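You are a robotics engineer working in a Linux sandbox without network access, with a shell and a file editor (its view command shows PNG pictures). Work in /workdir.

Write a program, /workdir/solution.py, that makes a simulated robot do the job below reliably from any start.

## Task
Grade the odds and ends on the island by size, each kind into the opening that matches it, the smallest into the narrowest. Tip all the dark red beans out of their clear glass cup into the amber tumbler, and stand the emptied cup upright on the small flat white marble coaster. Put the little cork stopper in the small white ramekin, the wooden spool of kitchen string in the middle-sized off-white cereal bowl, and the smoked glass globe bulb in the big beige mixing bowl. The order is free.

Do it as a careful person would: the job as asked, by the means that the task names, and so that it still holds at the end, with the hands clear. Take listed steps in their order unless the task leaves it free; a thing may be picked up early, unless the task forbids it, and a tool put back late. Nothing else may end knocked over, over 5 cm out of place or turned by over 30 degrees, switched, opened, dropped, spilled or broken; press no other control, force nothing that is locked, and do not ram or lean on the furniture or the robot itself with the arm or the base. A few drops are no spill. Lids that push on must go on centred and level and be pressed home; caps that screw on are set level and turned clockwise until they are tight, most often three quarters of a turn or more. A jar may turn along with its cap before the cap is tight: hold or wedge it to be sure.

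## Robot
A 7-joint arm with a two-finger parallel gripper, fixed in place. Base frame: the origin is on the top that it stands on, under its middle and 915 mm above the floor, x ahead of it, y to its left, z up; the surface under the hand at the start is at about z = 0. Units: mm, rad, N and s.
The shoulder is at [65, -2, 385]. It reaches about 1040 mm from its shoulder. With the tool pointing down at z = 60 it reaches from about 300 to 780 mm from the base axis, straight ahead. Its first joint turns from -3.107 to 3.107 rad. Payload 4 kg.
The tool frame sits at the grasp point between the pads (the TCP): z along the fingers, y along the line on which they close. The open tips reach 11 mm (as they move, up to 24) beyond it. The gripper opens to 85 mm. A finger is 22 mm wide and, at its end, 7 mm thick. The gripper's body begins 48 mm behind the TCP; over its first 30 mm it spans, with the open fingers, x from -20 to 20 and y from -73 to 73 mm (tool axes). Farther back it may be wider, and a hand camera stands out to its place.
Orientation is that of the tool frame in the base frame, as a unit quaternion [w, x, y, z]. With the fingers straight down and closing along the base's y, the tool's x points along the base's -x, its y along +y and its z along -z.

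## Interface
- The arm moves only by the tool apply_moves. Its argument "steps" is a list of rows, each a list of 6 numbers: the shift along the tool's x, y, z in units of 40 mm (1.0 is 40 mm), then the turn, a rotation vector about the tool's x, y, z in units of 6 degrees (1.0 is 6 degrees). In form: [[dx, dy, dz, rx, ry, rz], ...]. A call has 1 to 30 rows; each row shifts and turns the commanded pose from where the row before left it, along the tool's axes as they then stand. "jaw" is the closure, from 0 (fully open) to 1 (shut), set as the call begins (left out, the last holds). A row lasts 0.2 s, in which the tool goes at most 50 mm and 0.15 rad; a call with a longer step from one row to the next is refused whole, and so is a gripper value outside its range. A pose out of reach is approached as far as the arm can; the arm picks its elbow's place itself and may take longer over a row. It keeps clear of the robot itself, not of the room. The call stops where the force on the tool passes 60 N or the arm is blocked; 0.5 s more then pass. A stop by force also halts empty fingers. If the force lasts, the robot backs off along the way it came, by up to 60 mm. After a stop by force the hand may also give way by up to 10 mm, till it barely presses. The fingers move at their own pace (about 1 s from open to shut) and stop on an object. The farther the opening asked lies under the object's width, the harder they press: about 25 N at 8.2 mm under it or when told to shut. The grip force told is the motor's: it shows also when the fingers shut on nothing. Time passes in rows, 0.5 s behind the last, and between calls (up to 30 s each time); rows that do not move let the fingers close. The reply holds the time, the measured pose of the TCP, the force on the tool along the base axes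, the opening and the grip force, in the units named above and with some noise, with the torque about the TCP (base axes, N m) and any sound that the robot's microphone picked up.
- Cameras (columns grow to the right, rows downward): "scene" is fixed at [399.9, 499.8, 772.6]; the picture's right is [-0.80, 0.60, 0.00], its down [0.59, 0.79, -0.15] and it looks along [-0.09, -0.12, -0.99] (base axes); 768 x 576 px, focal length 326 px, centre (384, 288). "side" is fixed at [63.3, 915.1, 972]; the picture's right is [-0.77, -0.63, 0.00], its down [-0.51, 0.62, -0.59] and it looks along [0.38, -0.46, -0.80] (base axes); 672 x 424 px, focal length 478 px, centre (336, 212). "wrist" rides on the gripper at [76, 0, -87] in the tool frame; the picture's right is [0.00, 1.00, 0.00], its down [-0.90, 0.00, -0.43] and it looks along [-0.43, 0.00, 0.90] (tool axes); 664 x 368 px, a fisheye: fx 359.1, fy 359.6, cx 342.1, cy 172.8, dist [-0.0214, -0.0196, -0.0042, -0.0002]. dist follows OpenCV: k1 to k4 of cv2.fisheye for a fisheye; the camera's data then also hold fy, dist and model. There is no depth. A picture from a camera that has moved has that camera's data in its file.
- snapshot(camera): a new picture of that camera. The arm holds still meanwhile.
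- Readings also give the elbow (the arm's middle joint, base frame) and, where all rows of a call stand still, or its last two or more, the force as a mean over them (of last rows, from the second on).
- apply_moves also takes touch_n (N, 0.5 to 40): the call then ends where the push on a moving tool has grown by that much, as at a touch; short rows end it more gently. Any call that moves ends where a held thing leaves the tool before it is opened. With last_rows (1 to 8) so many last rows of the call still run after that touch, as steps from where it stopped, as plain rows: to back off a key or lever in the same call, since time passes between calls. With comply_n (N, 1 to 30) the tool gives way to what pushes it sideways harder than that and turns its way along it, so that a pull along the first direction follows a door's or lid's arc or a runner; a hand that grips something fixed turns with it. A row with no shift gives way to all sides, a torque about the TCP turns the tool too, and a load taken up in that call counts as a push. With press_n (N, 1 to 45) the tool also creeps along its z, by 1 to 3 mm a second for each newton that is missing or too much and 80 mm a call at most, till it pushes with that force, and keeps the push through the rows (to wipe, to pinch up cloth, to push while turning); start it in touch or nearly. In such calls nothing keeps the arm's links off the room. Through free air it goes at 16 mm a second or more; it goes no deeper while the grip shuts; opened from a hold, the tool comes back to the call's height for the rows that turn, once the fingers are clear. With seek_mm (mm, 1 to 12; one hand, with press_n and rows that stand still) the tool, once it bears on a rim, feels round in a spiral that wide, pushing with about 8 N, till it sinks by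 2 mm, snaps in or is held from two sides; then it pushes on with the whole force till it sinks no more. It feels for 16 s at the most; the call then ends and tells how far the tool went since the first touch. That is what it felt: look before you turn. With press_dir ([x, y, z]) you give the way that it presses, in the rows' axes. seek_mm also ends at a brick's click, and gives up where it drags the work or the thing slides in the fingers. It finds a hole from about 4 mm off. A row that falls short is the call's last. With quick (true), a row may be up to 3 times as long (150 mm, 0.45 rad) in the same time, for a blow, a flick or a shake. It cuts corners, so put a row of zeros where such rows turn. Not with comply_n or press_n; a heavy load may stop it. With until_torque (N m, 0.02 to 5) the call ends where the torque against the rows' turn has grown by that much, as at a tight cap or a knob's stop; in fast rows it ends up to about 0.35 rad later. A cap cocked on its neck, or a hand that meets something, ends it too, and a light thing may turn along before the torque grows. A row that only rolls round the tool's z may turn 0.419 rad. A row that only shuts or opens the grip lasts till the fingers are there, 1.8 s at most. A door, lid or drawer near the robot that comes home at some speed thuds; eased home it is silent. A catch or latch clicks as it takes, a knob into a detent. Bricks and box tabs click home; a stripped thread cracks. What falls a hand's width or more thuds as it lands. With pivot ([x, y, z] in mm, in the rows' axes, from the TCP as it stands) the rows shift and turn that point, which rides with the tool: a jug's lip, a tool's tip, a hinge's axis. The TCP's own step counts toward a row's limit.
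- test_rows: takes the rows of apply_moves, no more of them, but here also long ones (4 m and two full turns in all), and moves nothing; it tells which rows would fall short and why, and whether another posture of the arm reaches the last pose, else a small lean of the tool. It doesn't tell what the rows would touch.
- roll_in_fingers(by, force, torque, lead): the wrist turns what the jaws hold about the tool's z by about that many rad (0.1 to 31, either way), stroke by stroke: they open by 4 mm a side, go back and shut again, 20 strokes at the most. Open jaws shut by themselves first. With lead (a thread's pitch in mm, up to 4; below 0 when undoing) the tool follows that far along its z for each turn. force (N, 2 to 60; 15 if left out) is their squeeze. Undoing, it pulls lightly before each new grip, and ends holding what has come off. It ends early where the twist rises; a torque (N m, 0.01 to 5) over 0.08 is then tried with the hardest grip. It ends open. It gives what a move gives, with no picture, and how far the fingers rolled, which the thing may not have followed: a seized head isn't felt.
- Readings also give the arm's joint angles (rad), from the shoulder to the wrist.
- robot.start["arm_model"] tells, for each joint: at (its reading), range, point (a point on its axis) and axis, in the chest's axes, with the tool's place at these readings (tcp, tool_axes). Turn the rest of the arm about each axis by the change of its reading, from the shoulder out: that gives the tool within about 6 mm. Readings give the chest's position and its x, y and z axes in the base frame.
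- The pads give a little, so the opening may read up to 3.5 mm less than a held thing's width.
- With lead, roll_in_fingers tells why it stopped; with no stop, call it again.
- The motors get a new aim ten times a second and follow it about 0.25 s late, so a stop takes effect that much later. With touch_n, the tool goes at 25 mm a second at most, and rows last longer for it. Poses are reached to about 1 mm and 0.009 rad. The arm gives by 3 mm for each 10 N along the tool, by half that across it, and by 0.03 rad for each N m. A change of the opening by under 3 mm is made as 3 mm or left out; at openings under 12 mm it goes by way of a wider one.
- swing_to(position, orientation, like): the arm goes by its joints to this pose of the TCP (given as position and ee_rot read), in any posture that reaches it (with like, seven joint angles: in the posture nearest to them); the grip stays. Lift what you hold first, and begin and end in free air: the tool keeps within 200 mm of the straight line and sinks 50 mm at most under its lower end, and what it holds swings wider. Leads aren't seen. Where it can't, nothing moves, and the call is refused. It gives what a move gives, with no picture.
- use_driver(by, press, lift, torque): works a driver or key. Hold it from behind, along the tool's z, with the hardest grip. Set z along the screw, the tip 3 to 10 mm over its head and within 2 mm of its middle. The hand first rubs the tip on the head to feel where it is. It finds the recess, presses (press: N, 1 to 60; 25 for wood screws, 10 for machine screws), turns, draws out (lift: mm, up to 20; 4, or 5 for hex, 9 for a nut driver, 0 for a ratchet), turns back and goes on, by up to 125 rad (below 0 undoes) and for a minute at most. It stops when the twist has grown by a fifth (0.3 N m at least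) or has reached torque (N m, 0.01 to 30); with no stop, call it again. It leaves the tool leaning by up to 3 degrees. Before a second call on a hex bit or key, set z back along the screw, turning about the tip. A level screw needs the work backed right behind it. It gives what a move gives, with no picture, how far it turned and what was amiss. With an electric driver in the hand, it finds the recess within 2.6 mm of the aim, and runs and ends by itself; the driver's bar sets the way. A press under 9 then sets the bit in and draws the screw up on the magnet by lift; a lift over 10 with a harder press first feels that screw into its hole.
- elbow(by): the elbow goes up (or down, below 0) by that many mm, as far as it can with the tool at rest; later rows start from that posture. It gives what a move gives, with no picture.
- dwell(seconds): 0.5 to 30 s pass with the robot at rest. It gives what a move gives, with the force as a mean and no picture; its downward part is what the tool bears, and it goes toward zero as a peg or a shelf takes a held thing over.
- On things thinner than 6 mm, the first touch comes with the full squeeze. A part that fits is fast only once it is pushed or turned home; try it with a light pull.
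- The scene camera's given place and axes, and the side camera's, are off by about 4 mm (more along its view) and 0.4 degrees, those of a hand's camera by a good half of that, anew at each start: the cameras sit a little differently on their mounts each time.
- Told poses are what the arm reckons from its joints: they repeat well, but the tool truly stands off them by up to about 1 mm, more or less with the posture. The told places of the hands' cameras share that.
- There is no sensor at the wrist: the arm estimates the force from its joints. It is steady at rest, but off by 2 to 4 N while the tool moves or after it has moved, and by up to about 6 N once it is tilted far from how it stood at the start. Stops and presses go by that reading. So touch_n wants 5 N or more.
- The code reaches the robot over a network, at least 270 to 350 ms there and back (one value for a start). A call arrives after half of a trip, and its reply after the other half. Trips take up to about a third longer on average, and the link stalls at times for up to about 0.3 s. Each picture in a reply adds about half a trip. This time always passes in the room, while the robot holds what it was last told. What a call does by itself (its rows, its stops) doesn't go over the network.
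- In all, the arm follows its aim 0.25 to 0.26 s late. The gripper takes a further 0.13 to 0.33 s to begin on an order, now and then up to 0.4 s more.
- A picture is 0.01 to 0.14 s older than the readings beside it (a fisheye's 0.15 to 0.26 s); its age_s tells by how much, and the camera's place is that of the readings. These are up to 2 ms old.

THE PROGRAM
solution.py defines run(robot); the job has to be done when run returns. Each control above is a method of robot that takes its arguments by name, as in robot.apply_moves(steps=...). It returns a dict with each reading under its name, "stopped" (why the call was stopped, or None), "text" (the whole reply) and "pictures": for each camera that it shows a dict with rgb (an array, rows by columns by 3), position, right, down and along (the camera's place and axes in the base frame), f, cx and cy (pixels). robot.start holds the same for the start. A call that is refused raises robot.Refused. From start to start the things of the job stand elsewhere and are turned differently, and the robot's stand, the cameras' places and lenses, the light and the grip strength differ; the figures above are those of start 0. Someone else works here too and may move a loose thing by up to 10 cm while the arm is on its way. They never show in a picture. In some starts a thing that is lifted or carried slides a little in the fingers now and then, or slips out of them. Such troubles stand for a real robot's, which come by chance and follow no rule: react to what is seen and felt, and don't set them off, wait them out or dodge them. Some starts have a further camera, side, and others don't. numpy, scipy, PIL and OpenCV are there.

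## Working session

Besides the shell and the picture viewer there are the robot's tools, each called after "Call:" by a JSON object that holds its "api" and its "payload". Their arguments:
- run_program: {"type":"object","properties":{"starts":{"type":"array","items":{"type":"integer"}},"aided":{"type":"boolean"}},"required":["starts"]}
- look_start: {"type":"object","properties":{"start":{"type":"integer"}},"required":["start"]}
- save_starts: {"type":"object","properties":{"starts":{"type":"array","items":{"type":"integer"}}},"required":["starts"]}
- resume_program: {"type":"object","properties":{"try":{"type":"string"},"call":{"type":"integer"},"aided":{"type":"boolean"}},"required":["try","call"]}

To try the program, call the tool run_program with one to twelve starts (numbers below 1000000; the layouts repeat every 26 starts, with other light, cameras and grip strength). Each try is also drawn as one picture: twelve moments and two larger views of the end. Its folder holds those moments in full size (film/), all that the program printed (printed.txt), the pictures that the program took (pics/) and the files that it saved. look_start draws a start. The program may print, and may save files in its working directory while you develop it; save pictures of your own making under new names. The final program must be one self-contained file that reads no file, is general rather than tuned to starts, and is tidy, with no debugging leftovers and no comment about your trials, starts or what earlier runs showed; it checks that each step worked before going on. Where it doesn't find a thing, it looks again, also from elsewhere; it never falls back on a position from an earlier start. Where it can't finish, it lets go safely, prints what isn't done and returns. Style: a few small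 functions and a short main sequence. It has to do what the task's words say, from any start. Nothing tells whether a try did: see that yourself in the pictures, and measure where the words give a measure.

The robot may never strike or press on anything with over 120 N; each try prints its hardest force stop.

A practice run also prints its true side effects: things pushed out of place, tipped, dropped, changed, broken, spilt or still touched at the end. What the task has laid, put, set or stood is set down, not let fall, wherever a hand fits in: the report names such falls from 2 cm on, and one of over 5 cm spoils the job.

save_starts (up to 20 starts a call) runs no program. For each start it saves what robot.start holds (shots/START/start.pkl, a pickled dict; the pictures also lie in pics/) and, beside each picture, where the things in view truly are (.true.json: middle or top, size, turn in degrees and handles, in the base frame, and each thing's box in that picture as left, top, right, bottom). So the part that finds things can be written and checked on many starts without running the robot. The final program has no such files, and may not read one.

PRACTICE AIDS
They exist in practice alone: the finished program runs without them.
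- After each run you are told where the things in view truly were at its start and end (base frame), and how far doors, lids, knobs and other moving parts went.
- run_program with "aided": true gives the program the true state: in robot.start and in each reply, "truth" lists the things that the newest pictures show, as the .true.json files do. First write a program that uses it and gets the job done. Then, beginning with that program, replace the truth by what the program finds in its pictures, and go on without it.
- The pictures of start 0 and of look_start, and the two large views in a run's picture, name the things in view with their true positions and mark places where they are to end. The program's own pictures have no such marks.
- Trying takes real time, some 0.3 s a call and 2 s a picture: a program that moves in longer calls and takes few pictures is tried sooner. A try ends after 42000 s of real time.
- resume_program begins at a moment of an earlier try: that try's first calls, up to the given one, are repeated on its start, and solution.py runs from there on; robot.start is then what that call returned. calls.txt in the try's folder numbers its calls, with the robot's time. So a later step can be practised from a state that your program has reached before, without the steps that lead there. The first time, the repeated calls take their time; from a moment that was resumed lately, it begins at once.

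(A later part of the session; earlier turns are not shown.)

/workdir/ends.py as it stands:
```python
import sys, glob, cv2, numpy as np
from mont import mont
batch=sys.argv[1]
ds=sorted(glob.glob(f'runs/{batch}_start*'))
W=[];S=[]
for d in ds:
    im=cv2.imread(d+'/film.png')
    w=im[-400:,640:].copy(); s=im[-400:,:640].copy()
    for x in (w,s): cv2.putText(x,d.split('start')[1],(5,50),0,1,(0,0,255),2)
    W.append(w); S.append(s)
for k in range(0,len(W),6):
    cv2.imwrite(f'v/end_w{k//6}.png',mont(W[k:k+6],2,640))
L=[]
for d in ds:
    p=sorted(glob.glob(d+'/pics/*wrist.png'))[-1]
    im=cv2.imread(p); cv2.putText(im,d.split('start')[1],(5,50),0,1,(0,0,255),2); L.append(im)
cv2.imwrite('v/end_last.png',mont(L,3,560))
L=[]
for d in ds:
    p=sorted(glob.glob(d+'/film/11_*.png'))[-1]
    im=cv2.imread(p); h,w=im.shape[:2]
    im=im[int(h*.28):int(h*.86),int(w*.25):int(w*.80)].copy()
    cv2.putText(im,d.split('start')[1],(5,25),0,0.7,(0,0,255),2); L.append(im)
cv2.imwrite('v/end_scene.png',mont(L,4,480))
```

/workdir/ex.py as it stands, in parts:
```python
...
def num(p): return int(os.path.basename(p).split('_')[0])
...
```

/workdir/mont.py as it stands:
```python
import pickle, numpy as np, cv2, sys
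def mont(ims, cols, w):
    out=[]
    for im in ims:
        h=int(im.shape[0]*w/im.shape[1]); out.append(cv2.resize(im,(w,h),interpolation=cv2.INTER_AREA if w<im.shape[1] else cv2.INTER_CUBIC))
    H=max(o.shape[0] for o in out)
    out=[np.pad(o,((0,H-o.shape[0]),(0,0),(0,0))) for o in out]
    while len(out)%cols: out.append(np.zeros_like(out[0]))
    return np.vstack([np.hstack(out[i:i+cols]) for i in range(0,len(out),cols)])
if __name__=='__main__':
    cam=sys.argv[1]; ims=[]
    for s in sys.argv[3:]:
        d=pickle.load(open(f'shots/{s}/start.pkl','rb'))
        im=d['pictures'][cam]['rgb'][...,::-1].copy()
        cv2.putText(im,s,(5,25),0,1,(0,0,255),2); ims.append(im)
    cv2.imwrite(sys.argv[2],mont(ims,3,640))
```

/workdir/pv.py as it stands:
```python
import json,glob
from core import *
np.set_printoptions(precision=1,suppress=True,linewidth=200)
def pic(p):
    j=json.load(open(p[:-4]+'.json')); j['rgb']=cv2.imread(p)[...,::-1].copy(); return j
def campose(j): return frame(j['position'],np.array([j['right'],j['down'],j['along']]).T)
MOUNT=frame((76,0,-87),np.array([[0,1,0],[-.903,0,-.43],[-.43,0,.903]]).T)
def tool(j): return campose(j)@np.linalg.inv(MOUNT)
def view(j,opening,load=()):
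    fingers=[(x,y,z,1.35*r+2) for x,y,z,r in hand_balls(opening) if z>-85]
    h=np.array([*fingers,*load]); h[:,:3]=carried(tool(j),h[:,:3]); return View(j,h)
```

Call:
{"api": "run_program", "payload": {"starts": [380257,401355,1038,1024]}}

```text
start 380257: the program ran to its end; ended at 371 s after 159 calls; force stops 0; side effects: none; picture: runs/048_start380257/film.png
truly, at the start (base frame, mm): bean cup middle [885.0, -100.0, 50.0], turned -180.0 degrees; amber tumbler middle [582.0, -336.0, 50.0], turned 84.0 degrees; marble coaster middle [793.0, -265.0, 4.0], turned 106.0 degrees; cork stopper middle [653.0, -209.0, 17.0], turned -79.0 degrees; ramekin middle [556.0, -465.0, 20.0], turned 140.0 degrees; kitchen string spool middle [820.0, 59.0, 30.0], turned 5.0 degrees; cereal bowl middle [381.0, -427.0, 30.0], turned 161.0 degrees; smoked globe bulb middle [630.0, 133.0, 44.0], turned -76.0 degrees; mixing bowl middle [337.0, -190.0, 45.0], turned -92.0 degrees
truly, at the end (base frame, mm): bean cup middle [792.0, -265.0, 58.0], turned 168.0 degrees; amber tumbler middle [582.0, -336.0, 50.0], turned 84.0 degrees; marble coaster middle [793.0, -265.0, 4.0], turned 106.0 degrees; cork stopper middle [557.0, -465.0, 24.0], turned -104.0 degrees; ramekin middle [556.0, -465.0, 20.0], turned 140.0 degrees; kitchen string spool middle [381.0, -427.0, 37.0], turned -53.0 degrees; cereal bowl middle [381.0, -427.0, 30.0], turned 161.0 degrees; smoked globe bulb middle [325.0, -186.0, 51.0], turned -151.0 degrees; mixing bowl middle [337.0, -190.0, 45.0], turned -92.0 degrees
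truly, parts that move: baking cabinet right drawer slides from 0 (shut) to 460 (open) mm: 0 at the start, 0 to 0 on the way, 0 at the end

start 401355: the program ran to its end; ended at 337 s after 158 calls; force stops 0; side effects: none; picture: runs/048_start401355/film.png
truly, at the start (base frame, mm): bean cup middle [571.0, 291.0, 50.0], turned -126.0 degrees; amber tumbler middle [792.0, 171.0, 50.0], turned -138.0 degrees; marble coaster middle [878.0, 465.0, 4.0], turned -78.0 degrees; cork stopper middle [770.0, 236.0, 17.0], turned 144.0 degrees; ramekin middle [642.0, 129.0, 20.0], turned 160.0 degrees; kitchen string spool middle [466.0, 480.0, 30.0], turned -9.0 degrees; cereal bowl middle [464.0, 38.0, 30.0], turned -38.0 degrees; smoked globe bulb middle [358.0, 590.0, 44.0], turned -41.0 degrees; mixing bowl middle [349.0, 243.0, 45.0], turned -50.0 degrees; slotted wooden block middle [126.0, 325.0, 85.0], turned -50.0 degrees
truly, at the end (base frame, mm): bean cup middle [877.0, 465.0, 58.0], turned -166.0 degrees; amber tumbler middle [792.0, 171.0, 50.0], turned -138.0 degrees; marble coaster middle [878.0, 465.0, 4.0], turned -78.0 degrees; cork stopper middle [643.0, 129.0, 24.0], turned -161.0 degrees; ramekin middle [642.0, 129.0, 20.0], turned 160.0 degrees; kitchen string spool middle [463.0, 38.0, 37.0], turned -54.0 degrees; cereal bowl middle [464.0, 38.0, 30.0], turned -38.0 degrees; smoked globe bulb middle [363.0, 237.0, 51.0], turned 43.0 degrees; mixing bowl middle [349.0, 243.0, 45.0], turned -50.0 degrees
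truly, parts that move: baking cabinet right drawer slides from 0 (shut) to 460 (open) mm: 0 at the start, 0 to 0 on the way, 0 at the end

start 1038: the program ran to its end; ended at 426 s after 198 calls; force stops 0; side effects: none; picture: runs/048_start1038/film.png
truly, at the start (base frame, mm): bean cup middle [731.0, 603.0, 50.0], turned 154.0 degrees; amber tumbler middle [638.0, 532.0, 50.0], turned -77.0 degrees; marble coaster middle [854.0, 365.0, 4.0], turned -101.0 degrees; cork stopper middle [610.0, 433.0, 17.0], turned 6.0 degrees; ramekin middle [564.0, 161.0, 20.0], turned 154.0 degrees; kitchen string spool middle [547.0, 344.0, 30.0], turned 153.0 degrees; cereal bowl middle [467.0, 59.0, 30.0], turned 46.0 degrees; smoked globe bulb middle [292.0, 602.0, 44.0], turned -33.0 degrees; mixing bowl middle [325.0, 256.0, 45.0], turned -43.0 degrees
truly, at the end (base frame, mm): bean cup middle [854.0, 366.0, 58.0], turned 135.0 degrees; amber tumbler middle [638.0, 532.0, 50.0], turned -77.0 degrees; marble coaster middle [854.0, 365.0, 4.0], turned -101.0 degrees; cork stopper middle [563.0, 161.0, 24.0], turned -6.0 degrees; ramekin middle [564.0, 161.0, 20.0], turned 154.0 degrees; kitchen string spool middle [467.0, 59.0, 37.0], turned 121.0 degrees; cereal bowl middle [467.0, 59.0, 30.0], turned 46.0 degrees; smoked globe bulb middle [339.0, 251.0, 51.0], turned 47.0 degrees; mixing bowl middle [325.0, 256.0, 45.0], turned -43.0 degrees
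truly, parts that move: baking cabinet right drawer slides from 0 (shut) to 460 (open) mm: 0 at the start, 0 to 0 on the way, 0 at the end
bean cup: the coaster is not where it was

start 1024: the program ran to its end; ended at 339 s after 156 calls; force stops 0; side effects: none; picture: runs/048_start1024/film.png
truly, at the start (base frame, mm): bean cup middle [586.0, 463.0, 50.0], turned -7.0 degrees; amber tumbler middle [775.0, 96.0, 50.0], turned 109.0 degrees; marble coaster middle [799.0, 369.0, 4.0], turned 32.0 degrees; cork stopper middle [580.0, 162.0, 17.0], turned -135.0 degrees; ramekin middle [627.0, 31.0, 20.0], turned -22.0 degrees; kitchen string spool middle [611.0, 296.0, 30.0], turned 4.0 degrees; cereal bowl middle [533.0, -97.0, 30.0], turned -56.0 degrees; smoked globe bulb middle [394.0, 540.0, 44.0], turned -39.0 degrees; mixing bowl middle [396.0, 192.0, 45.0], turned -49.0 degrees; slotted wooden block middle [170.0, 267.0, 85.0], turned -49.0 degrees
truly, at the end (base frame, mm): bean cup middle [801.0, 368.0, 58.0], turned -3.0 degrees; amber tumbler middle [775.0, 96.0, 50.0], turned 109.0 degrees; marble coaster middle [799.0, 369.0, 4.0], turned 32.0 degrees; cork stopper middle [626.0, 31.0, 24.0], turned -160.0 degrees; ramekin middle [627.0, 31.0, 20.0], turned -22.0 degrees; kitchen string spool middle [534.0, -97.0, 37.0], turned -35.0 degrees; cereal bowl middle [533.0, -97.0, 30.0], turned -56.0 degrees; smoked globe bulb middle [401.0, 202.0, 51.0], turned 109.0 degrees; mixing bowl middle [396.0, 192.0, 45.0], turned -49.0 degrees
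truly, parts that move: baking cabinet right drawer slides from 0 (shut) to 460 (open) mm: 0 at the start, 0 to 0 on the way, 0 at the end
```

Call:
{"api": "run_program", "payload": {"starts": [260000,286002,312004,338006,364008,390010,416012,442014,468016,494018,520020,546022]}}

```text
start 260000: the program ran to its end; ended at 493 s after 225 calls; force stops 0; side effects: none; picture: runs/049_start260000/film.png
truly, at the start (base frame, mm): bean cup middle [564.0, 460.0, 50.0], turned 105.0 degrees; amber tumbler middle [653.0, 524.0, 50.0], turned 32.0 degrees; marble coaster middle [736.0, 665.0, 4.0], turned 172.0 degrees; cork stopper middle [692.0, 386.0, 17.0], turned 163.0 degrees; ramekin middle [642.0, 240.0, 20.0], turned -39.0 degrees; kitchen string spool middle [521.0, 313.0, 30.0], turned 18.0 degrees; cereal bowl middle [483.0, 61.0, 30.0], turned 140.0 degrees; smoked globe bulb middle [261.0, 648.0, 44.0], turned -32.0 degrees; mixing bowl middle [326.0, 230.0, 45.0], turned -117.0 degrees
truly, at the end (base frame, mm): bean cup middle [738.0, 667.0, 58.0], turned 124.0 degrees; amber tumbler middle [653.0, 525.0, 50.0], turned 31.0 degrees; marble coaster middle [736.0, 665.0, 4.0], turned 172.0 degrees; cork stopper middle [642.0, 240.0, 24.0], turned 163.0 degrees; ramekin middle [642.0, 240.0, 20.0], turned -39.0 degrees; kitchen string spool middle [483.0, 61.0, 37.0], turned -13.0 degrees; cereal bowl middle [483.0, 61.0, 30.0], turned 140.0 degrees; smoked globe bulb middle [343.0, 228.0, 51.0], turned 42.0 degrees; mixing bowl middle [326.0, 230.0, 45.0], turned -117.0 degrees
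truly, parts that move: baking cabinet right drawer slides from 0 (shut) to 460 (open) mm: 0 at the start, 0 to 0 on the way, 0 at the end
bean cup: a move was cut short (stopped in row 12: the arm was blocked; the commanded pose is now the measured one)
bean cup: a move was cut short (the arm fell short)
bean cup: a move was cut short (the arm fell short)
bean cup: a move was cut short (the arm fell short)
bean cup: a move was cut short (the arm fell short)

start 286002: the program ran to its end; ended at 406 s after 195 calls; force stops 0; side effects: none; picture: runs/049_start286002/film.png
truly, at the start (base frame, mm): bean cup middle [648.0, 478.0, 50.0], turned -51.0 degrees; amber tumbler middle [823.0, 192.0, 50.0], turned 96.0 degrees; marble coaster middle [724.0, 102.0, 4.0], turned -47.0 degrees; cork stopper middle [399.0, 378.0, 17.0], turned 10.0 degrees; ramekin middle [589.0, 199.0, 20.0], turned -74.0 degrees; kitchen string spool middle [508.0, 294.0, 30.0], turned -103.0 degrees; cereal bowl middle [501.0, 27.0, 30.0], turned 13.0 degrees; smoked globe bulb middle [360.0, 567.0, 44.0], turned -42.0 degrees; mixing bowl middle [343.0, 220.0, 45.0], turned -52.0 degrees
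truly, at the end (base frame, mm): bean cup middle [724.0, 103.0, 58.0], turned -52.0 degrees; amber tumbler middle [823.0, 192.0, 50.0], turned 96.0 degrees; marble coaster middle [724.0, 102.0, 4.0], turned -47.0 degrees; cork stopper middle [590.0, 199.0, 24.0], turned -18.0 degrees; ramekin middle [589.0, 199.0, 20.0], turned -74.0 degrees; kitchen string spool middle [501.0, 26.0, 37.0], turned -171.0 degrees; cereal bowl middle [501.0, 27.0, 30.0], turned 13.0 degrees; smoked globe bulb middle [357.0, 215.0, 51.0], turned 40.0 degrees; mixing bowl middle [343.0, 220.0, 45.0], turned -52.0 degrees
spool: the spool is not where it was

start 312004: the program ran to its end; ended at 356 s after 160 calls; force stops 0; side effects: none; picture: runs/049_start312004/film.png
truly, at the start (base frame, mm): bean cup middle [631.0, 656.0, 50.0], turned 72.0 degrees; amber tumbler middle [555.0, 390.0, 50.0], turned 144.0 degrees; marble coaster middle [821.0, 391.0, 4.0], turned 17.0 degrees; cork stopper middle [584.0, 321.0, 17.0], turned -177.0 degrees; ramekin middle [768.0, 210.0, 20.0], turned 82.0 degrees; kitchen string spool middle [532.0, 482.0, 30.0], turned -133.0 degrees; cereal bowl middle [505.0, -4.0, 30.0], turned 16.0 degrees; smoked globe bulb middle [366.0, 632.0, 44.0], turned -38.0 degrees; mixing bowl middle [321.0, 216.0, 45.0], turned -137.0 degrees
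truly, at the end (base frame, mm): bean cup middle [821.0, 393.0, 58.0], turned 50.0 degrees; amber tumbler middle [555.0, 390.0, 50.0], turned 144.0 degrees; marble coaster middle [821.0, 391.0, 4.0], turned 17.0 degrees; cork stopper middle [765.0, 210.0, 24.0], turned 118.0 degrees; ramekin middle [768.0, 210.0, 20.0], turned 82.0 degrees; kitchen string spool middle [505.0, -5.0, 37.0], turned 160.0 degrees; cereal bowl middle [505.0, -4.0, 30.0], turned 16.0 degrees; smoked globe bulb middle [317.0, 208.0, 51.0], turned -60.0 degrees; mixing bowl middle [321.0, 216.0, 45.0], turned -137.0 degrees
truly, parts that move: baking cabinet right drawer slides from 0 (shut) to 460 (open) mm: 0 at the start, 0 to 0 on the way, 0 at the end

start 338006: the program ran to its end; ended at 363 s after 166 calls; force stops 0; side effects: none; picture: runs/049_start338006/film.png
truly, at the start (base frame, mm): bean cup middle [928.0, -113.0, 50.0], turned -176.0 degrees; amber tumbler middle [459.0, -487.0, 50.0], turned 73.0 degrees; marble coaster middle [717.0, -422.0, 4.0], turned -159.0 degrees; cork stopper middle [654.0, -287.0, 17.0], turned -103.0 degrees; ramekin middle [535.0, -362.0, 20.0], turned -160.0 degrees; kitchen string spool middle [759.0, 29.0, 30.0], turned -113.0 degrees; cereal bowl middle [284.0, -469.0, 30.0], turned 119.0 degrees; smoked globe bulb middle [589.0, 122.0, 44.0], turned -77.0 degrees; mixing bowl middle [288.0, -185.0, 45.0], turned 178.0 degrees; slotted wooden block middle [245.0, 46.0, 85.0], turned -87.0 degrees
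truly, at the end (base frame, mm): bean cup middle [717.0, -422.0, 58.0], turned -172.0 degrees; amber tumbler middle [459.0, -487.0, 50.0], turned 73.0 degrees; marble coaster middle [717.0, -422.0, 4.0], turned -159.0 degrees; cork stopper middle [535.0, -362.0, 24.0], turned -115.0 degrees; ramekin middle [535.0, -362.0, 20.0], turned -160.0 degrees; kitchen string spool middle [285.0, -472.0, 37.0], turned -179.0 degrees; cereal bowl middle [284.0, -469.0, 30.0], turned 119.0 degrees; smoked globe bulb middle [279.0, -177.0, 51.0], turned -171.0 degrees; mixing bowl middle [288.0, -185.0, 45.0], turned 178.0 degrees
truly, parts that move: baking cabinet right drawer slides from 0 (shut) to 460 (open) mm: 0 at the start, 0 to 0 on the way, 0 at the end
bean cup: a move was cut short (the arm fell short)

start 364008: the program ran to its end; ended at 349 s after 158 calls; force stops 0; side effects: none; picture: runs/049_start364008/film.png
truly, at the start (base frame, mm): bean cup middle [831.0, 56.0, 50.0], turned -125.0 degrees; amber tumbler middle [534.0, -172.0, 50.0], turned 145.0 degrees; marble coaster middle [863.0, -296.0, 4.0], turned 111.0 degrees; cork stopper middle [740.0, -303.0, 17.0], turned 129.0 degrees; ramekin middle [607.0, -441.0, 20.0], turned 4.0 degrees; kitchen string spool middle [524.0, 7.0, 30.0], turned -85.0 degrees; cereal bowl middle [440.0, -414.0, 30.0], turned -60.0 degrees; smoked globe bulb middle [580.0, 152.0, 44.0], turned -79.0 degrees; mixing bowl middle [309.0, -181.0, 45.0], turned -169.0 degrees
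truly, at the end (base frame, mm): bean cup middle [866.0, -296.0, 58.0], turned -150.0 degrees; amber tumbler middle [534.0, -172.0, 50.0], turned 145.0 degrees; marble coaster middle [863.0, -296.0, 4.0], turned 111.0 degrees; cork stopper middle [606.0, -441.0, 24.0], turned 115.0 degrees; ramekin middle [607.0, -441.0, 20.0], turned 4.0 degrees; kitchen string spool middle [439.0, -414.0, 37.0], turned -133.0 degrees; cereal bowl middle [440.0, -414.0, 30.0], turned -60.0 degrees; smoked globe bulb middle [297.0, -181.0, 51.0], turned -148.0 degrees; mixing bowl middle [309.0, -181.0, 45.0], turned -169.0 degrees

start 390010: the program ran to its end; ended at 332 s after 156 calls; force stops 0; side effects: none; picture: runs/049_start390010/film.png
truly, at the start (base frame, mm): bean cup middle [586.0, 463.0, 50.0], turned -7.0 degrees; amber tumbler middle [775.0, 96.0, 50.0], turned 109.0 degrees; marble coaster middle [799.0, 369.0, 4.0], turned 32.0 degrees; cork stopper middle [580.0, 162.0, 17.0], turned -135.0 degrees; ramekin middle [627.0, 31.0, 20.0], turned -22.0 degrees; kitchen string spool middle [611.0, 296.0, 30.0], turned 4.0 degrees; cereal bowl middle [533.0, -97.0, 30.0], turned -56.0 degrees; smoked globe bulb middle [394.0, 540.0, 44.0], turned -39.0 degrees; mixing bowl middle [396.0, 192.0, 45.0], turned -49.0 degrees
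truly, at the end (base frame, mm): bean cup middle [802.0, 371.0, 58.0], turned 1.0 degrees; amber tumbler middle [775.0, 96.0, 50.0], turned 109.0 degrees; marble coaster middle [799.0, 369.0, 4.0], turned 32.0 degrees; cork stopper middle [627.0, 31.0, 24.0], turned -160.0 degrees; ramekin middle [627.0, 31.0, 20.0], turned -22.0 degrees; kitchen string spool middle [534.0, -98.0, 37.0], turned -33.0 degrees; cereal bowl middle [533.0, -97.0, 30.0], turned -56.0 degrees; smoked globe bulb middle [412.0, 184.0, 51.0], turned 31.0 degrees; mixing bowl middle [396.0, 192.0, 45.0], turned -49.0 degrees
truly, parts that move: baking cabinet right drawer slides from 0 (shut) to 460 (open) mm: 0 at the start, 0 to 0 on the way, 0 at the end

start 416012: the program ran to its end; ended at 363 s after 161 calls; force stops 0; side effects: none; picture: runs/049_start416012/film.png
truly, at the start (base frame, mm): bean cup middle [493.0, 457.0, 50.0], turned 4.0 degrees; amber tumbler middle [846.0, 512.0, 50.0], turned -20.0 degrees; marble coaster middle [709.0, 618.0, 4.0], turned -31.0 degrees; cork stopper middle [617.0, 438.0, 17.0], turned -44.0 degrees; ramekin middle [555.0, 294.0, 20.0], turned 50.0 degrees; kitchen string spool middle [355.0, 503.0, 30.0], turned -155.0 degrees; cereal bowl middle [426.0, 63.0, 30.0], turned 120.0 degrees; smoked globe bulb middle [273.0, 662.0, 44.0], turned -31.0 degrees; mixing bowl middle [319.0, 318.0, 45.0], turned -41.0 degrees
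truly, at the end (base frame, mm): bean cup middle [709.0, 620.0, 58.0], turned 42.0 degrees; amber tumbler middle [846.0, 512.0, 50.0], turned -20.0 degrees; marble coaster middle [709.0, 618.0, 4.0], turned -31.0 degrees; cork stopper middle [555.0, 294.0, 24.0], turned -131.0 degrees; ramekin middle [555.0, 294.0, 20.0], turned 50.0 degrees; kitchen string spool middle [425.0, 64.0, 37.0], turned 166.0 degrees; cereal bowl middle [426.0, 63.0, 30.0], turned 120.0 degrees; smoked globe bulb middle [325.0, 312.0, 51.0], turned 10.0 degrees; mixing bowl middle [319.0, 318.0, 45.0], turned -41.0 degrees
truly, parts that move: baking cabinet right drawer slides from 0 (shut) to 460 (open) mm: 0 at the start, 0 to 0 on the way, 0 at the end

start 442014: the program ran to its end; ended at 546 s after 247 calls; force stops 0; side effects: none; picture: runs/049_start442014/film.png
truly, at the start (base frame, mm): bean cup middle [728.0, 18.0, 50.0], turned -18.0 degrees; amber tumbler middle [435.0, -289.0, 50.0], turned 13.0 degrees; marble coaster middle [868.0, -384.0, 4.0], turned 113.0 degrees; cork stopper middle [501.0, -230.0, 17.0], turned -92.0 degrees; ramekin middle [533.0, -416.0, 20.0], turned -107.0 degrees; kitchen string spool middle [434.0, 66.0, 30.0], turned 94.0 degrees; cereal bowl middle [313.0, -397.0, 30.0], turned 85.0 degrees; smoked globe bulb middle [560.0, 157.0, 44.0], turned -79.0 degrees; mixing bowl middle [339.0, -111.0, 45.0], turned -89.0 degrees
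truly, at the end (base frame, mm): bean cup middle [866.0, -384.0, 58.0], turned -74.0 degrees; amber tumbler middle [435.0, -289.0, 50.0], turned 13.0 degrees; marble coaster middle [868.0, -384.0, 4.0], turned 113.0 degrees; cork stopper middle [534.0, -416.0, 24.0], turned -48.0 degrees; ramekin middle [533.0, -416.0, 20.0], turned -107.0 degrees; kitchen string spool middle [311.0, -397.0, 37.0], turned 9.0 degrees; cereal bowl middle [313.0, -397.0, 30.0], turned 85.0 degrees; smoked globe bulb middle [327.0, -109.0, 51.0], turned -150.0 degrees; mixing bowl middle [339.0, -111.0, 45.0], turned -89.0 degrees
truly, parts that move: baking cabinet right drawer slides from 0 (shut) to 460 (open) mm: 0 at the start, 0 to 0 on the way, 0 at the end
bulb: a move was cut short (stopped in row 6: the held thing left the tool; the commanded pose is now the measured one)
bean cup: there is no clear way

start 468016: the program ran to its end; ended at 447 s after 202 calls; force stops 0; side effects: none; picture: runs/049_start468016/film.png
truly, at the start (base frame, mm): bean cup middle [622.0, 412.0, 50.0], turned 127.0 degrees; amber tumbler middle [723.0, 230.0, 50.0], turned 113.0 degrees; marble coaster middle [722.0, 484.0, 4.0], turned -33.0 degrees; cork stopper middle [479.0, 397.0, 17.0], turned 103.0 degrees; ramekin middle [519.0, 214.0, 20.0], turned -138.0 degrees; kitchen string spool middle [339.0, 467.0, 30.0], turned 56.0 degrees; cereal bowl middle [391.0, -2.0, 30.0], turned -48.0 degrees; smoked globe bulb middle [296.0, 610.0, 44.0], turned -38.0 degrees; mixing bowl middle [300.0, 262.0, 45.0], turned -48.0 degrees
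truly, at the end (base frame, mm): bean cup middle [722.0, 484.0, 58.0], turned 126.0 degrees; amber tumbler middle [723.0, 230.0, 50.0], turned 113.0 degrees; marble coaster middle [722.0, 484.0, 4.0], turned -33.0 degrees; cork stopper middle [522.0, 216.0, 18.0], turned 114.0 degrees; ramekin middle [519.0, 214.0, 20.0], turned -138.0 degrees; kitchen string spool middle [389.0, -2.0, 37.0], turned -3.0 degrees; cereal bowl middle [391.0, -2.0, 30.0], turned -48.0 degrees; smoked globe bulb middle [322.0, 270.0, 53.0], turned 41.0 degrees; mixing bowl middle [300.0, 262.0, 45.0], turned -48.0 degrees
truly, parts that move: baking cabinet right drawer slides from 0 (shut) to 460 (open) mm: 0 at the start, 0 to 0 on the way, 0 at the end
cork: the fingers did not close on the cork

start 494018: the program ran to its end; ended at 351 s after 160 calls; force stops 0; side effects: none; picture: runs/049_start494018/film.png
truly, at the start (base frame, mm): bean cup middle [674.0, 637.0, 50.0], turned -98.0 degrees; amber tumbler middle [865.0, 359.0, 50.0], turned 37.0 degrees; marble coaster middle [781.0, 536.0, 4.0], turned 53.0 degrees; cork stopper middle [646.0, 420.0, 17.0], turned -59.0 degrees; ramekin middle [567.0, 465.0, 20.0], turned 132.0 degrees; kitchen string spool middle [464.0, 729.0, 30.0], turned -40.0 degrees; cereal bowl middle [510.0, 64.0, 30.0], turned -14.0 degrees; smoked globe bulb middle [334.0, 668.0, 44.0], turned -36.0 degrees; mixing bowl middle [377.0, 292.0, 45.0], turned 44.0 degrees
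truly, at the end (base frame, mm): bean cup middle [782.0, 536.0, 58.0], turned -78.0 degrees; amber tumbler middle [865.0, 359.0, 50.0], turned 37.0 degrees; marble coaster middle [781.0, 536.0, 4.0], turned 53.0 degrees; cork stopper middle [566.0, 465.0, 24.0], turned 18.0 degrees; ramekin middle [567.0, 465.0, 20.0], turned 132.0 degrees; kitchen string spool middle [511.0, 66.0, 37.0], turned -53.0 degrees; cereal bowl middle [510.0, 64.0, 30.0], turned -14.0 degrees; smoked globe bulb middle [387.0, 294.0, 51.0], turned 46.0 degrees; mixing bowl middle [377.0, 292.0, 45.0], turned 44.0 degrees
truly, parts that move: baking cabinet right drawer slides from 0 (shut) to 460 (open) mm: 0 at the start, 0 to 0 on the way, 0 at the end

start 520020: the program ran to its end; ended at 1212 s after 455 calls; force stops 0; side effects: none; picture: runs/049_start520020/film.png
truly, at the start (base frame, mm): bean cup middle [654.0, 470.0, 50.0], turned -77.0 degrees; amber tumbler middle [758.0, 384.0, 50.0], turned 140.0 degrees; marble coaster middle [825.0, 491.0, 4.0], turned 48.0 degrees; cork stopper middle [370.0, 491.0, 17.0], turned 84.0 degrees; ramekin middle [649.0, 135.0, 20.0], turned -54.0 degrees; kitchen string spool middle [558.0, 619.0, 30.0], turned 76.0 degrees; cereal bowl middle [496.0, 49.0, 30.0], turned 164.0 degrees; smoked globe bulb middle [322.0, 616.0, 44.0], turned -39.0 degrees; mixing bowl middle [341.0, 247.0, 45.0], turned 37.0 degrees
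truly, at the end (base frame, mm): bean cup middle [823.0, 490.0, 58.0], turned -126.0 degrees; amber tumbler middle [753.0, 364.0, 50.0], turned 151.0 degrees; marble coaster middle [825.0, 491.0, 4.0], turned 48.0 degrees; cork stopper middle [648.0, 137.0, 24.0], turned 39.0 degrees; ramekin middle [649.0, 135.0, 20.0], turned -54.0 degrees; kitchen string spool middle [494.0, 50.0, 37.0], turned -20.0 degrees; cereal bowl middle [496.0, 49.0, 30.0], turned 164.0 degrees; smoked globe bulb middle [345.0, 254.0, 51.0], turned 50.0 degrees; mixing bowl middle [341.0, 247.0, 45.0], turned 37.0 degrees
bulb: a move was cut short (stopped in row 5: the held thing left the tool; the commanded pose is now the measured one)
bean cup: there are still beans in the cup
bean cup: there are still beans in the cup
bean cup: there are still beans in the cup
bean cup: there are still beans in the cup
bean cup: there are still beans in the cup

start 546022: the program ran to its end; ended at 666 s after 287 calls; force stops 0; side effects: none; picture: runs/049_start546022/film.png
truly, at the start (base frame, mm): bean cup middle [662.0, 709.0, 50.0], turned 140.0 degrees; amber tumbler middle [825.0, 523.0, 50.0], turned 51.0 degrees; marble coaster middle [909.0, 403.0, 4.0], turned 5.0 degrees; cork stopper middle [642.0, 530.0, 17.0], turned 114.0 degrees; ramekin middle [625.0, 222.0, 20.0], turned 4.0 degrees; kitchen string spool middle [435.0, 524.0, 30.0], turned 178.0 degrees; cereal bowl middle [539.0, 78.0, 30.0], turned 141.0 degrees; smoked globe bulb middle [355.0, 649.0, 44.0], turned -38.0 degrees; mixing bowl middle [329.0, 210.0, 45.0], turned -122.0 degrees; slotted wooden block middle [136.0, 373.0, 85.0], turned -48.0 degrees
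truly, at the end (base frame, mm): bean cup middle [910.0, 405.0, 58.0], turned 115.0 degrees; amber tumbler middle [825.0, 523.0, 50.0], turned 51.0 degrees; marble coaster middle [909.0, 403.0, 4.0], turned 5.0 degrees; cork stopper middle [624.0, 222.0, 24.0], turned 84.0 degrees; ramekin middle [625.0, 222.0, 20.0], turned 4.0 degrees; kitchen string spool middle [539.0, 78.0, 37.0], turned 122.0 degrees; cereal bowl middle [539.0, 78.0, 30.0], turned 141.0 degrees; smoked globe bulb middle [327.0, 202.0, 51.0], turned -80.0 degrees; mixing bowl middle [329.0, 210.0, 45.0], turned -122.0 degrees
truly, parts that move: baking cabinet right drawer slides from 0 (shut) to 460 (open) mm: 0 at the start, 0 to 0 on the way, 0 at the end
bulb: a move was cut short (stopped in row 6: the held thing left the tool; the commanded pose is now the measured one)
spool: a move was cut short (stopped in row 6: the held thing left the tool; the commanded pose is now the measured one)
bean cup: there are still beans in the cup
bean cup: a move was cut short (the arm fell short)
```

```bash
cd /workdir && sed -i "s#p=sorted(glob.glob(d+'/pics/\*wrist.png'))\[-1\]#p=max(glob.glob(d+'/pics/*wrist.png'),key=lambda q:int(q.split('/')[-1].split('_')[0]))#" ends.py && python ends.py 049 && python - <<'E'
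from ex import *
from mont import mont
d='runs/049_start520020'
ps=sorted(glob.glob(d+'/pics/*wrist.png'),key=num)
print([num(p) for p in ps])
ims=[]
for p in [p for p in ps if num(p)>170][:20]:
    im=cv2.imread(p); cv2.putText(im,str(num(p)),(5,35),0,1.2,(0,0,255),2); ims.append(im)
cv2.imwrite('v/a.png',mont(ims,4,480))
E
```

```text
[0, 3, 7, 9, 12, 14, 17, 19, 22, 24, 27, 30, 35, 37, 39, 50, 54, 68, 73, 75, 78, 80, 82, 85, 88, 90, 92, 95, 100, 102, 104, 112, 116, 132, 136, 140, 148, 152, 159, 164, 168, 175, 179, 186, 190, 194, 200, 204, 207, 224, 228, 233, 237, 241, 257, 261, 266, 269, 272, 288, 292, 297, 300, 303, 319, 323, 328, 331, 334, 350, 354, 367, 371, 373, 375, 377, 379, 381, 383, 385, 387, 389, 394, 396, 398, 400, 402, 404, 406, 408, 410, 413, 418, 420, 422, 424, 426, 429, 431, 433, 435, 437, 445, 449, 455, 458, 461, 479, 483, 490]
```

View /workdir/v/end_last.png

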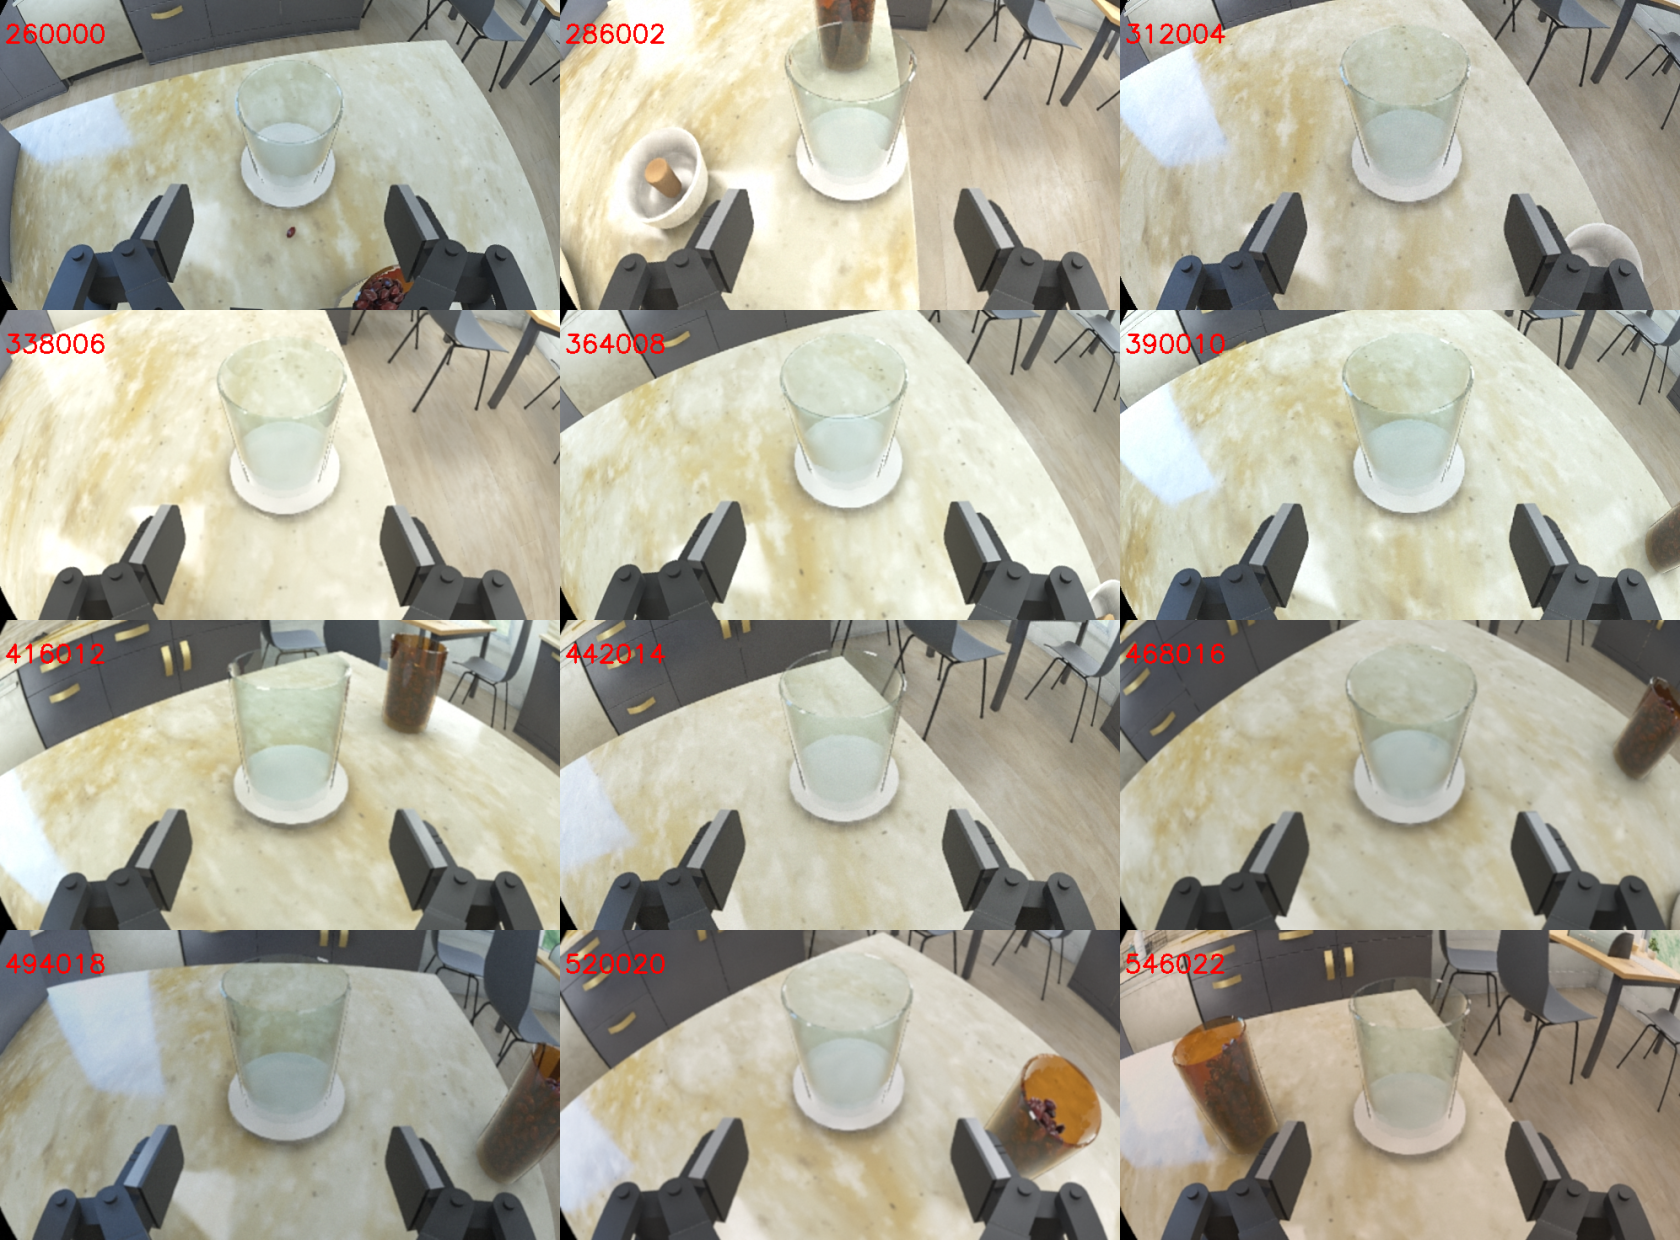

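View /workdir/v/a.png

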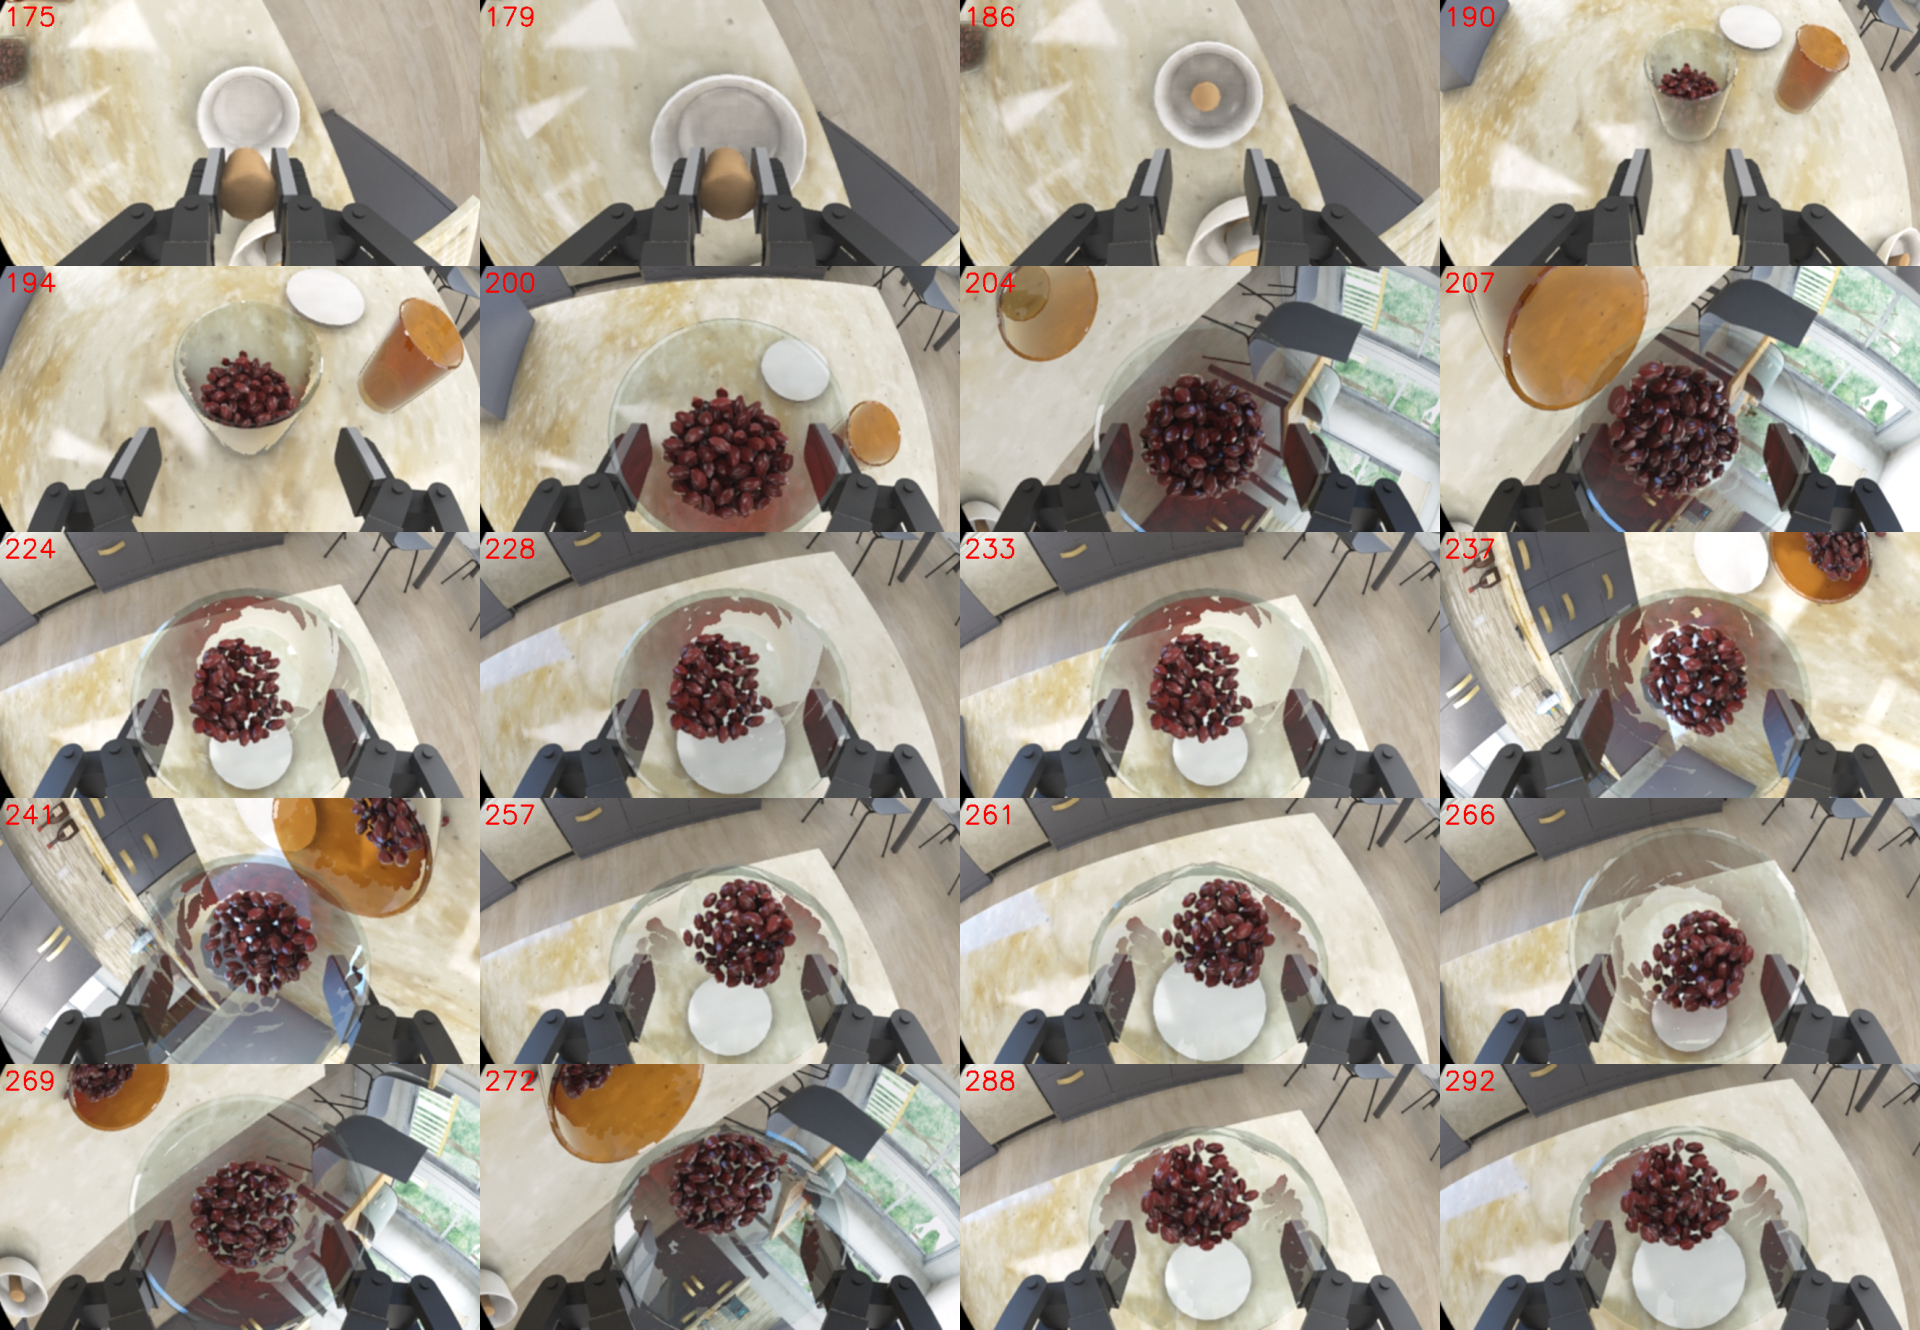

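```bash
cd /workdir && python - <<'E'
from ex import *
from mont import mont
ims=[]
for d,n in (('runs/049_start546022',12),('runs/049_start260000',12)):
    ps=sorted(glob.glob(d+'/pics/*wrist.png'),key=num)
    print([num(p) for p in ps])
    for p in (ps[-14:-2] if '546' in d else [p for p in ps if num(p)>128][:12]):
        im=cv2.imread(p); cv2.putText(im,d[14:]+' '+str(num(p)),(5,35),0,1.2,(0,0,255),2); ims.append(im)
cv2.imwrite('v/a.png',mont(ims,4,480))
E
sed -n 118,175p runs/049_start260000/calls.txt | tr '\n' ';'
```

```text
[0, 3, 7, 9, 12, 14, 17, 20, 22, 25, 27, 30, 35, 37, 40, 50, 54, 68, 73, 75, 78, 80, 82, 85, 87, 90, 92, 95, 100, 102, 104, 110, 114, 130, 135, 139, 152, 156, 158, 160, 163, 165, 167, 169, 172, 174, 176, 182, 186, 193, 197, 204, 208, 212, 219, 223, 230, 234, 238, 245, 248, 252, 268, 272, 277, 280, 283, 301, 305, 312]
[0, 3, 7, 9, 12, 14, 17, 20, 22, 25, 27, 30, 35, 37, 39, 50, 54, 72, 76, 80, 88, 92, 100, 104, 108, 116, 120, 128, 133, 137, 143, 150, 153, 198, 202, 204, 206, 209, 211, 213, 215, 217, 219, 222, 229, 233, 240, 244, 251]
118 221.1 s apply_moves;119 221.5 s snapshot;120 222.2 s snapshot;121 222.8 s snapshot;122 226.5 s apply_moves;123 228.5 s apply_moves;124 231.9 s apply_moves;125 232.4 s snapshot;126 238.4 s apply_moves;127 245.6 s apply_moves;128 248.2 s apply_moves;129 252.6 s apply_moves;130 253.0 s snapshot;131 256.9 s apply_moves;132 260.5 s apply_moves;133 260.9 s snapshot;134 268.8 s apply_moves;135 275.7 s apply_moves;136 282.6 s apply_moves;137 289.5 s apply_moves;138 296.3 s apply_moves;139 303.2 s apply_moves;140 310.1 s apply_moves;141 313.8 s apply_moves;142 317.3 s apply_moves;143 319.6 s dwell;144 324.1 s apply_moves;145 328.0 s apply_moves;146 329.1 s apply_moves;147 331.8 s apply_moves;148 333.8 s elbow;149 335.2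 s apply_moves;150 336.4 s apply_moves;151 338.4 s apply_moves;152 339.8 s apply_moves;153 340.9 s apply_moves;154 343.0 s apply_moves;155 344.5 s apply_moves;156 345.6 s apply_moves;157 348.6 s apply_moves;158 350.0 s apply_moves;159 351.9 s apply_moves;160 353.9 s apply_moves;161 357.8 s apply_moves;162 364.7 s apply_moves;163 366.4 s apply_moves;164 369.2 s elbow;165 375.4 s apply_moves;166 377.0 s apply_moves;167 378.8 s apply_moves;168 380.7 s elbow;169 382.3 s apply_moves;170 382.6 s snapshot;171 383.3 s snapshot;172 383.9 s snapshot;173 386.7 s apply_moves;174 394.7 s swing_to;175 395.8 s apply_moves;
```

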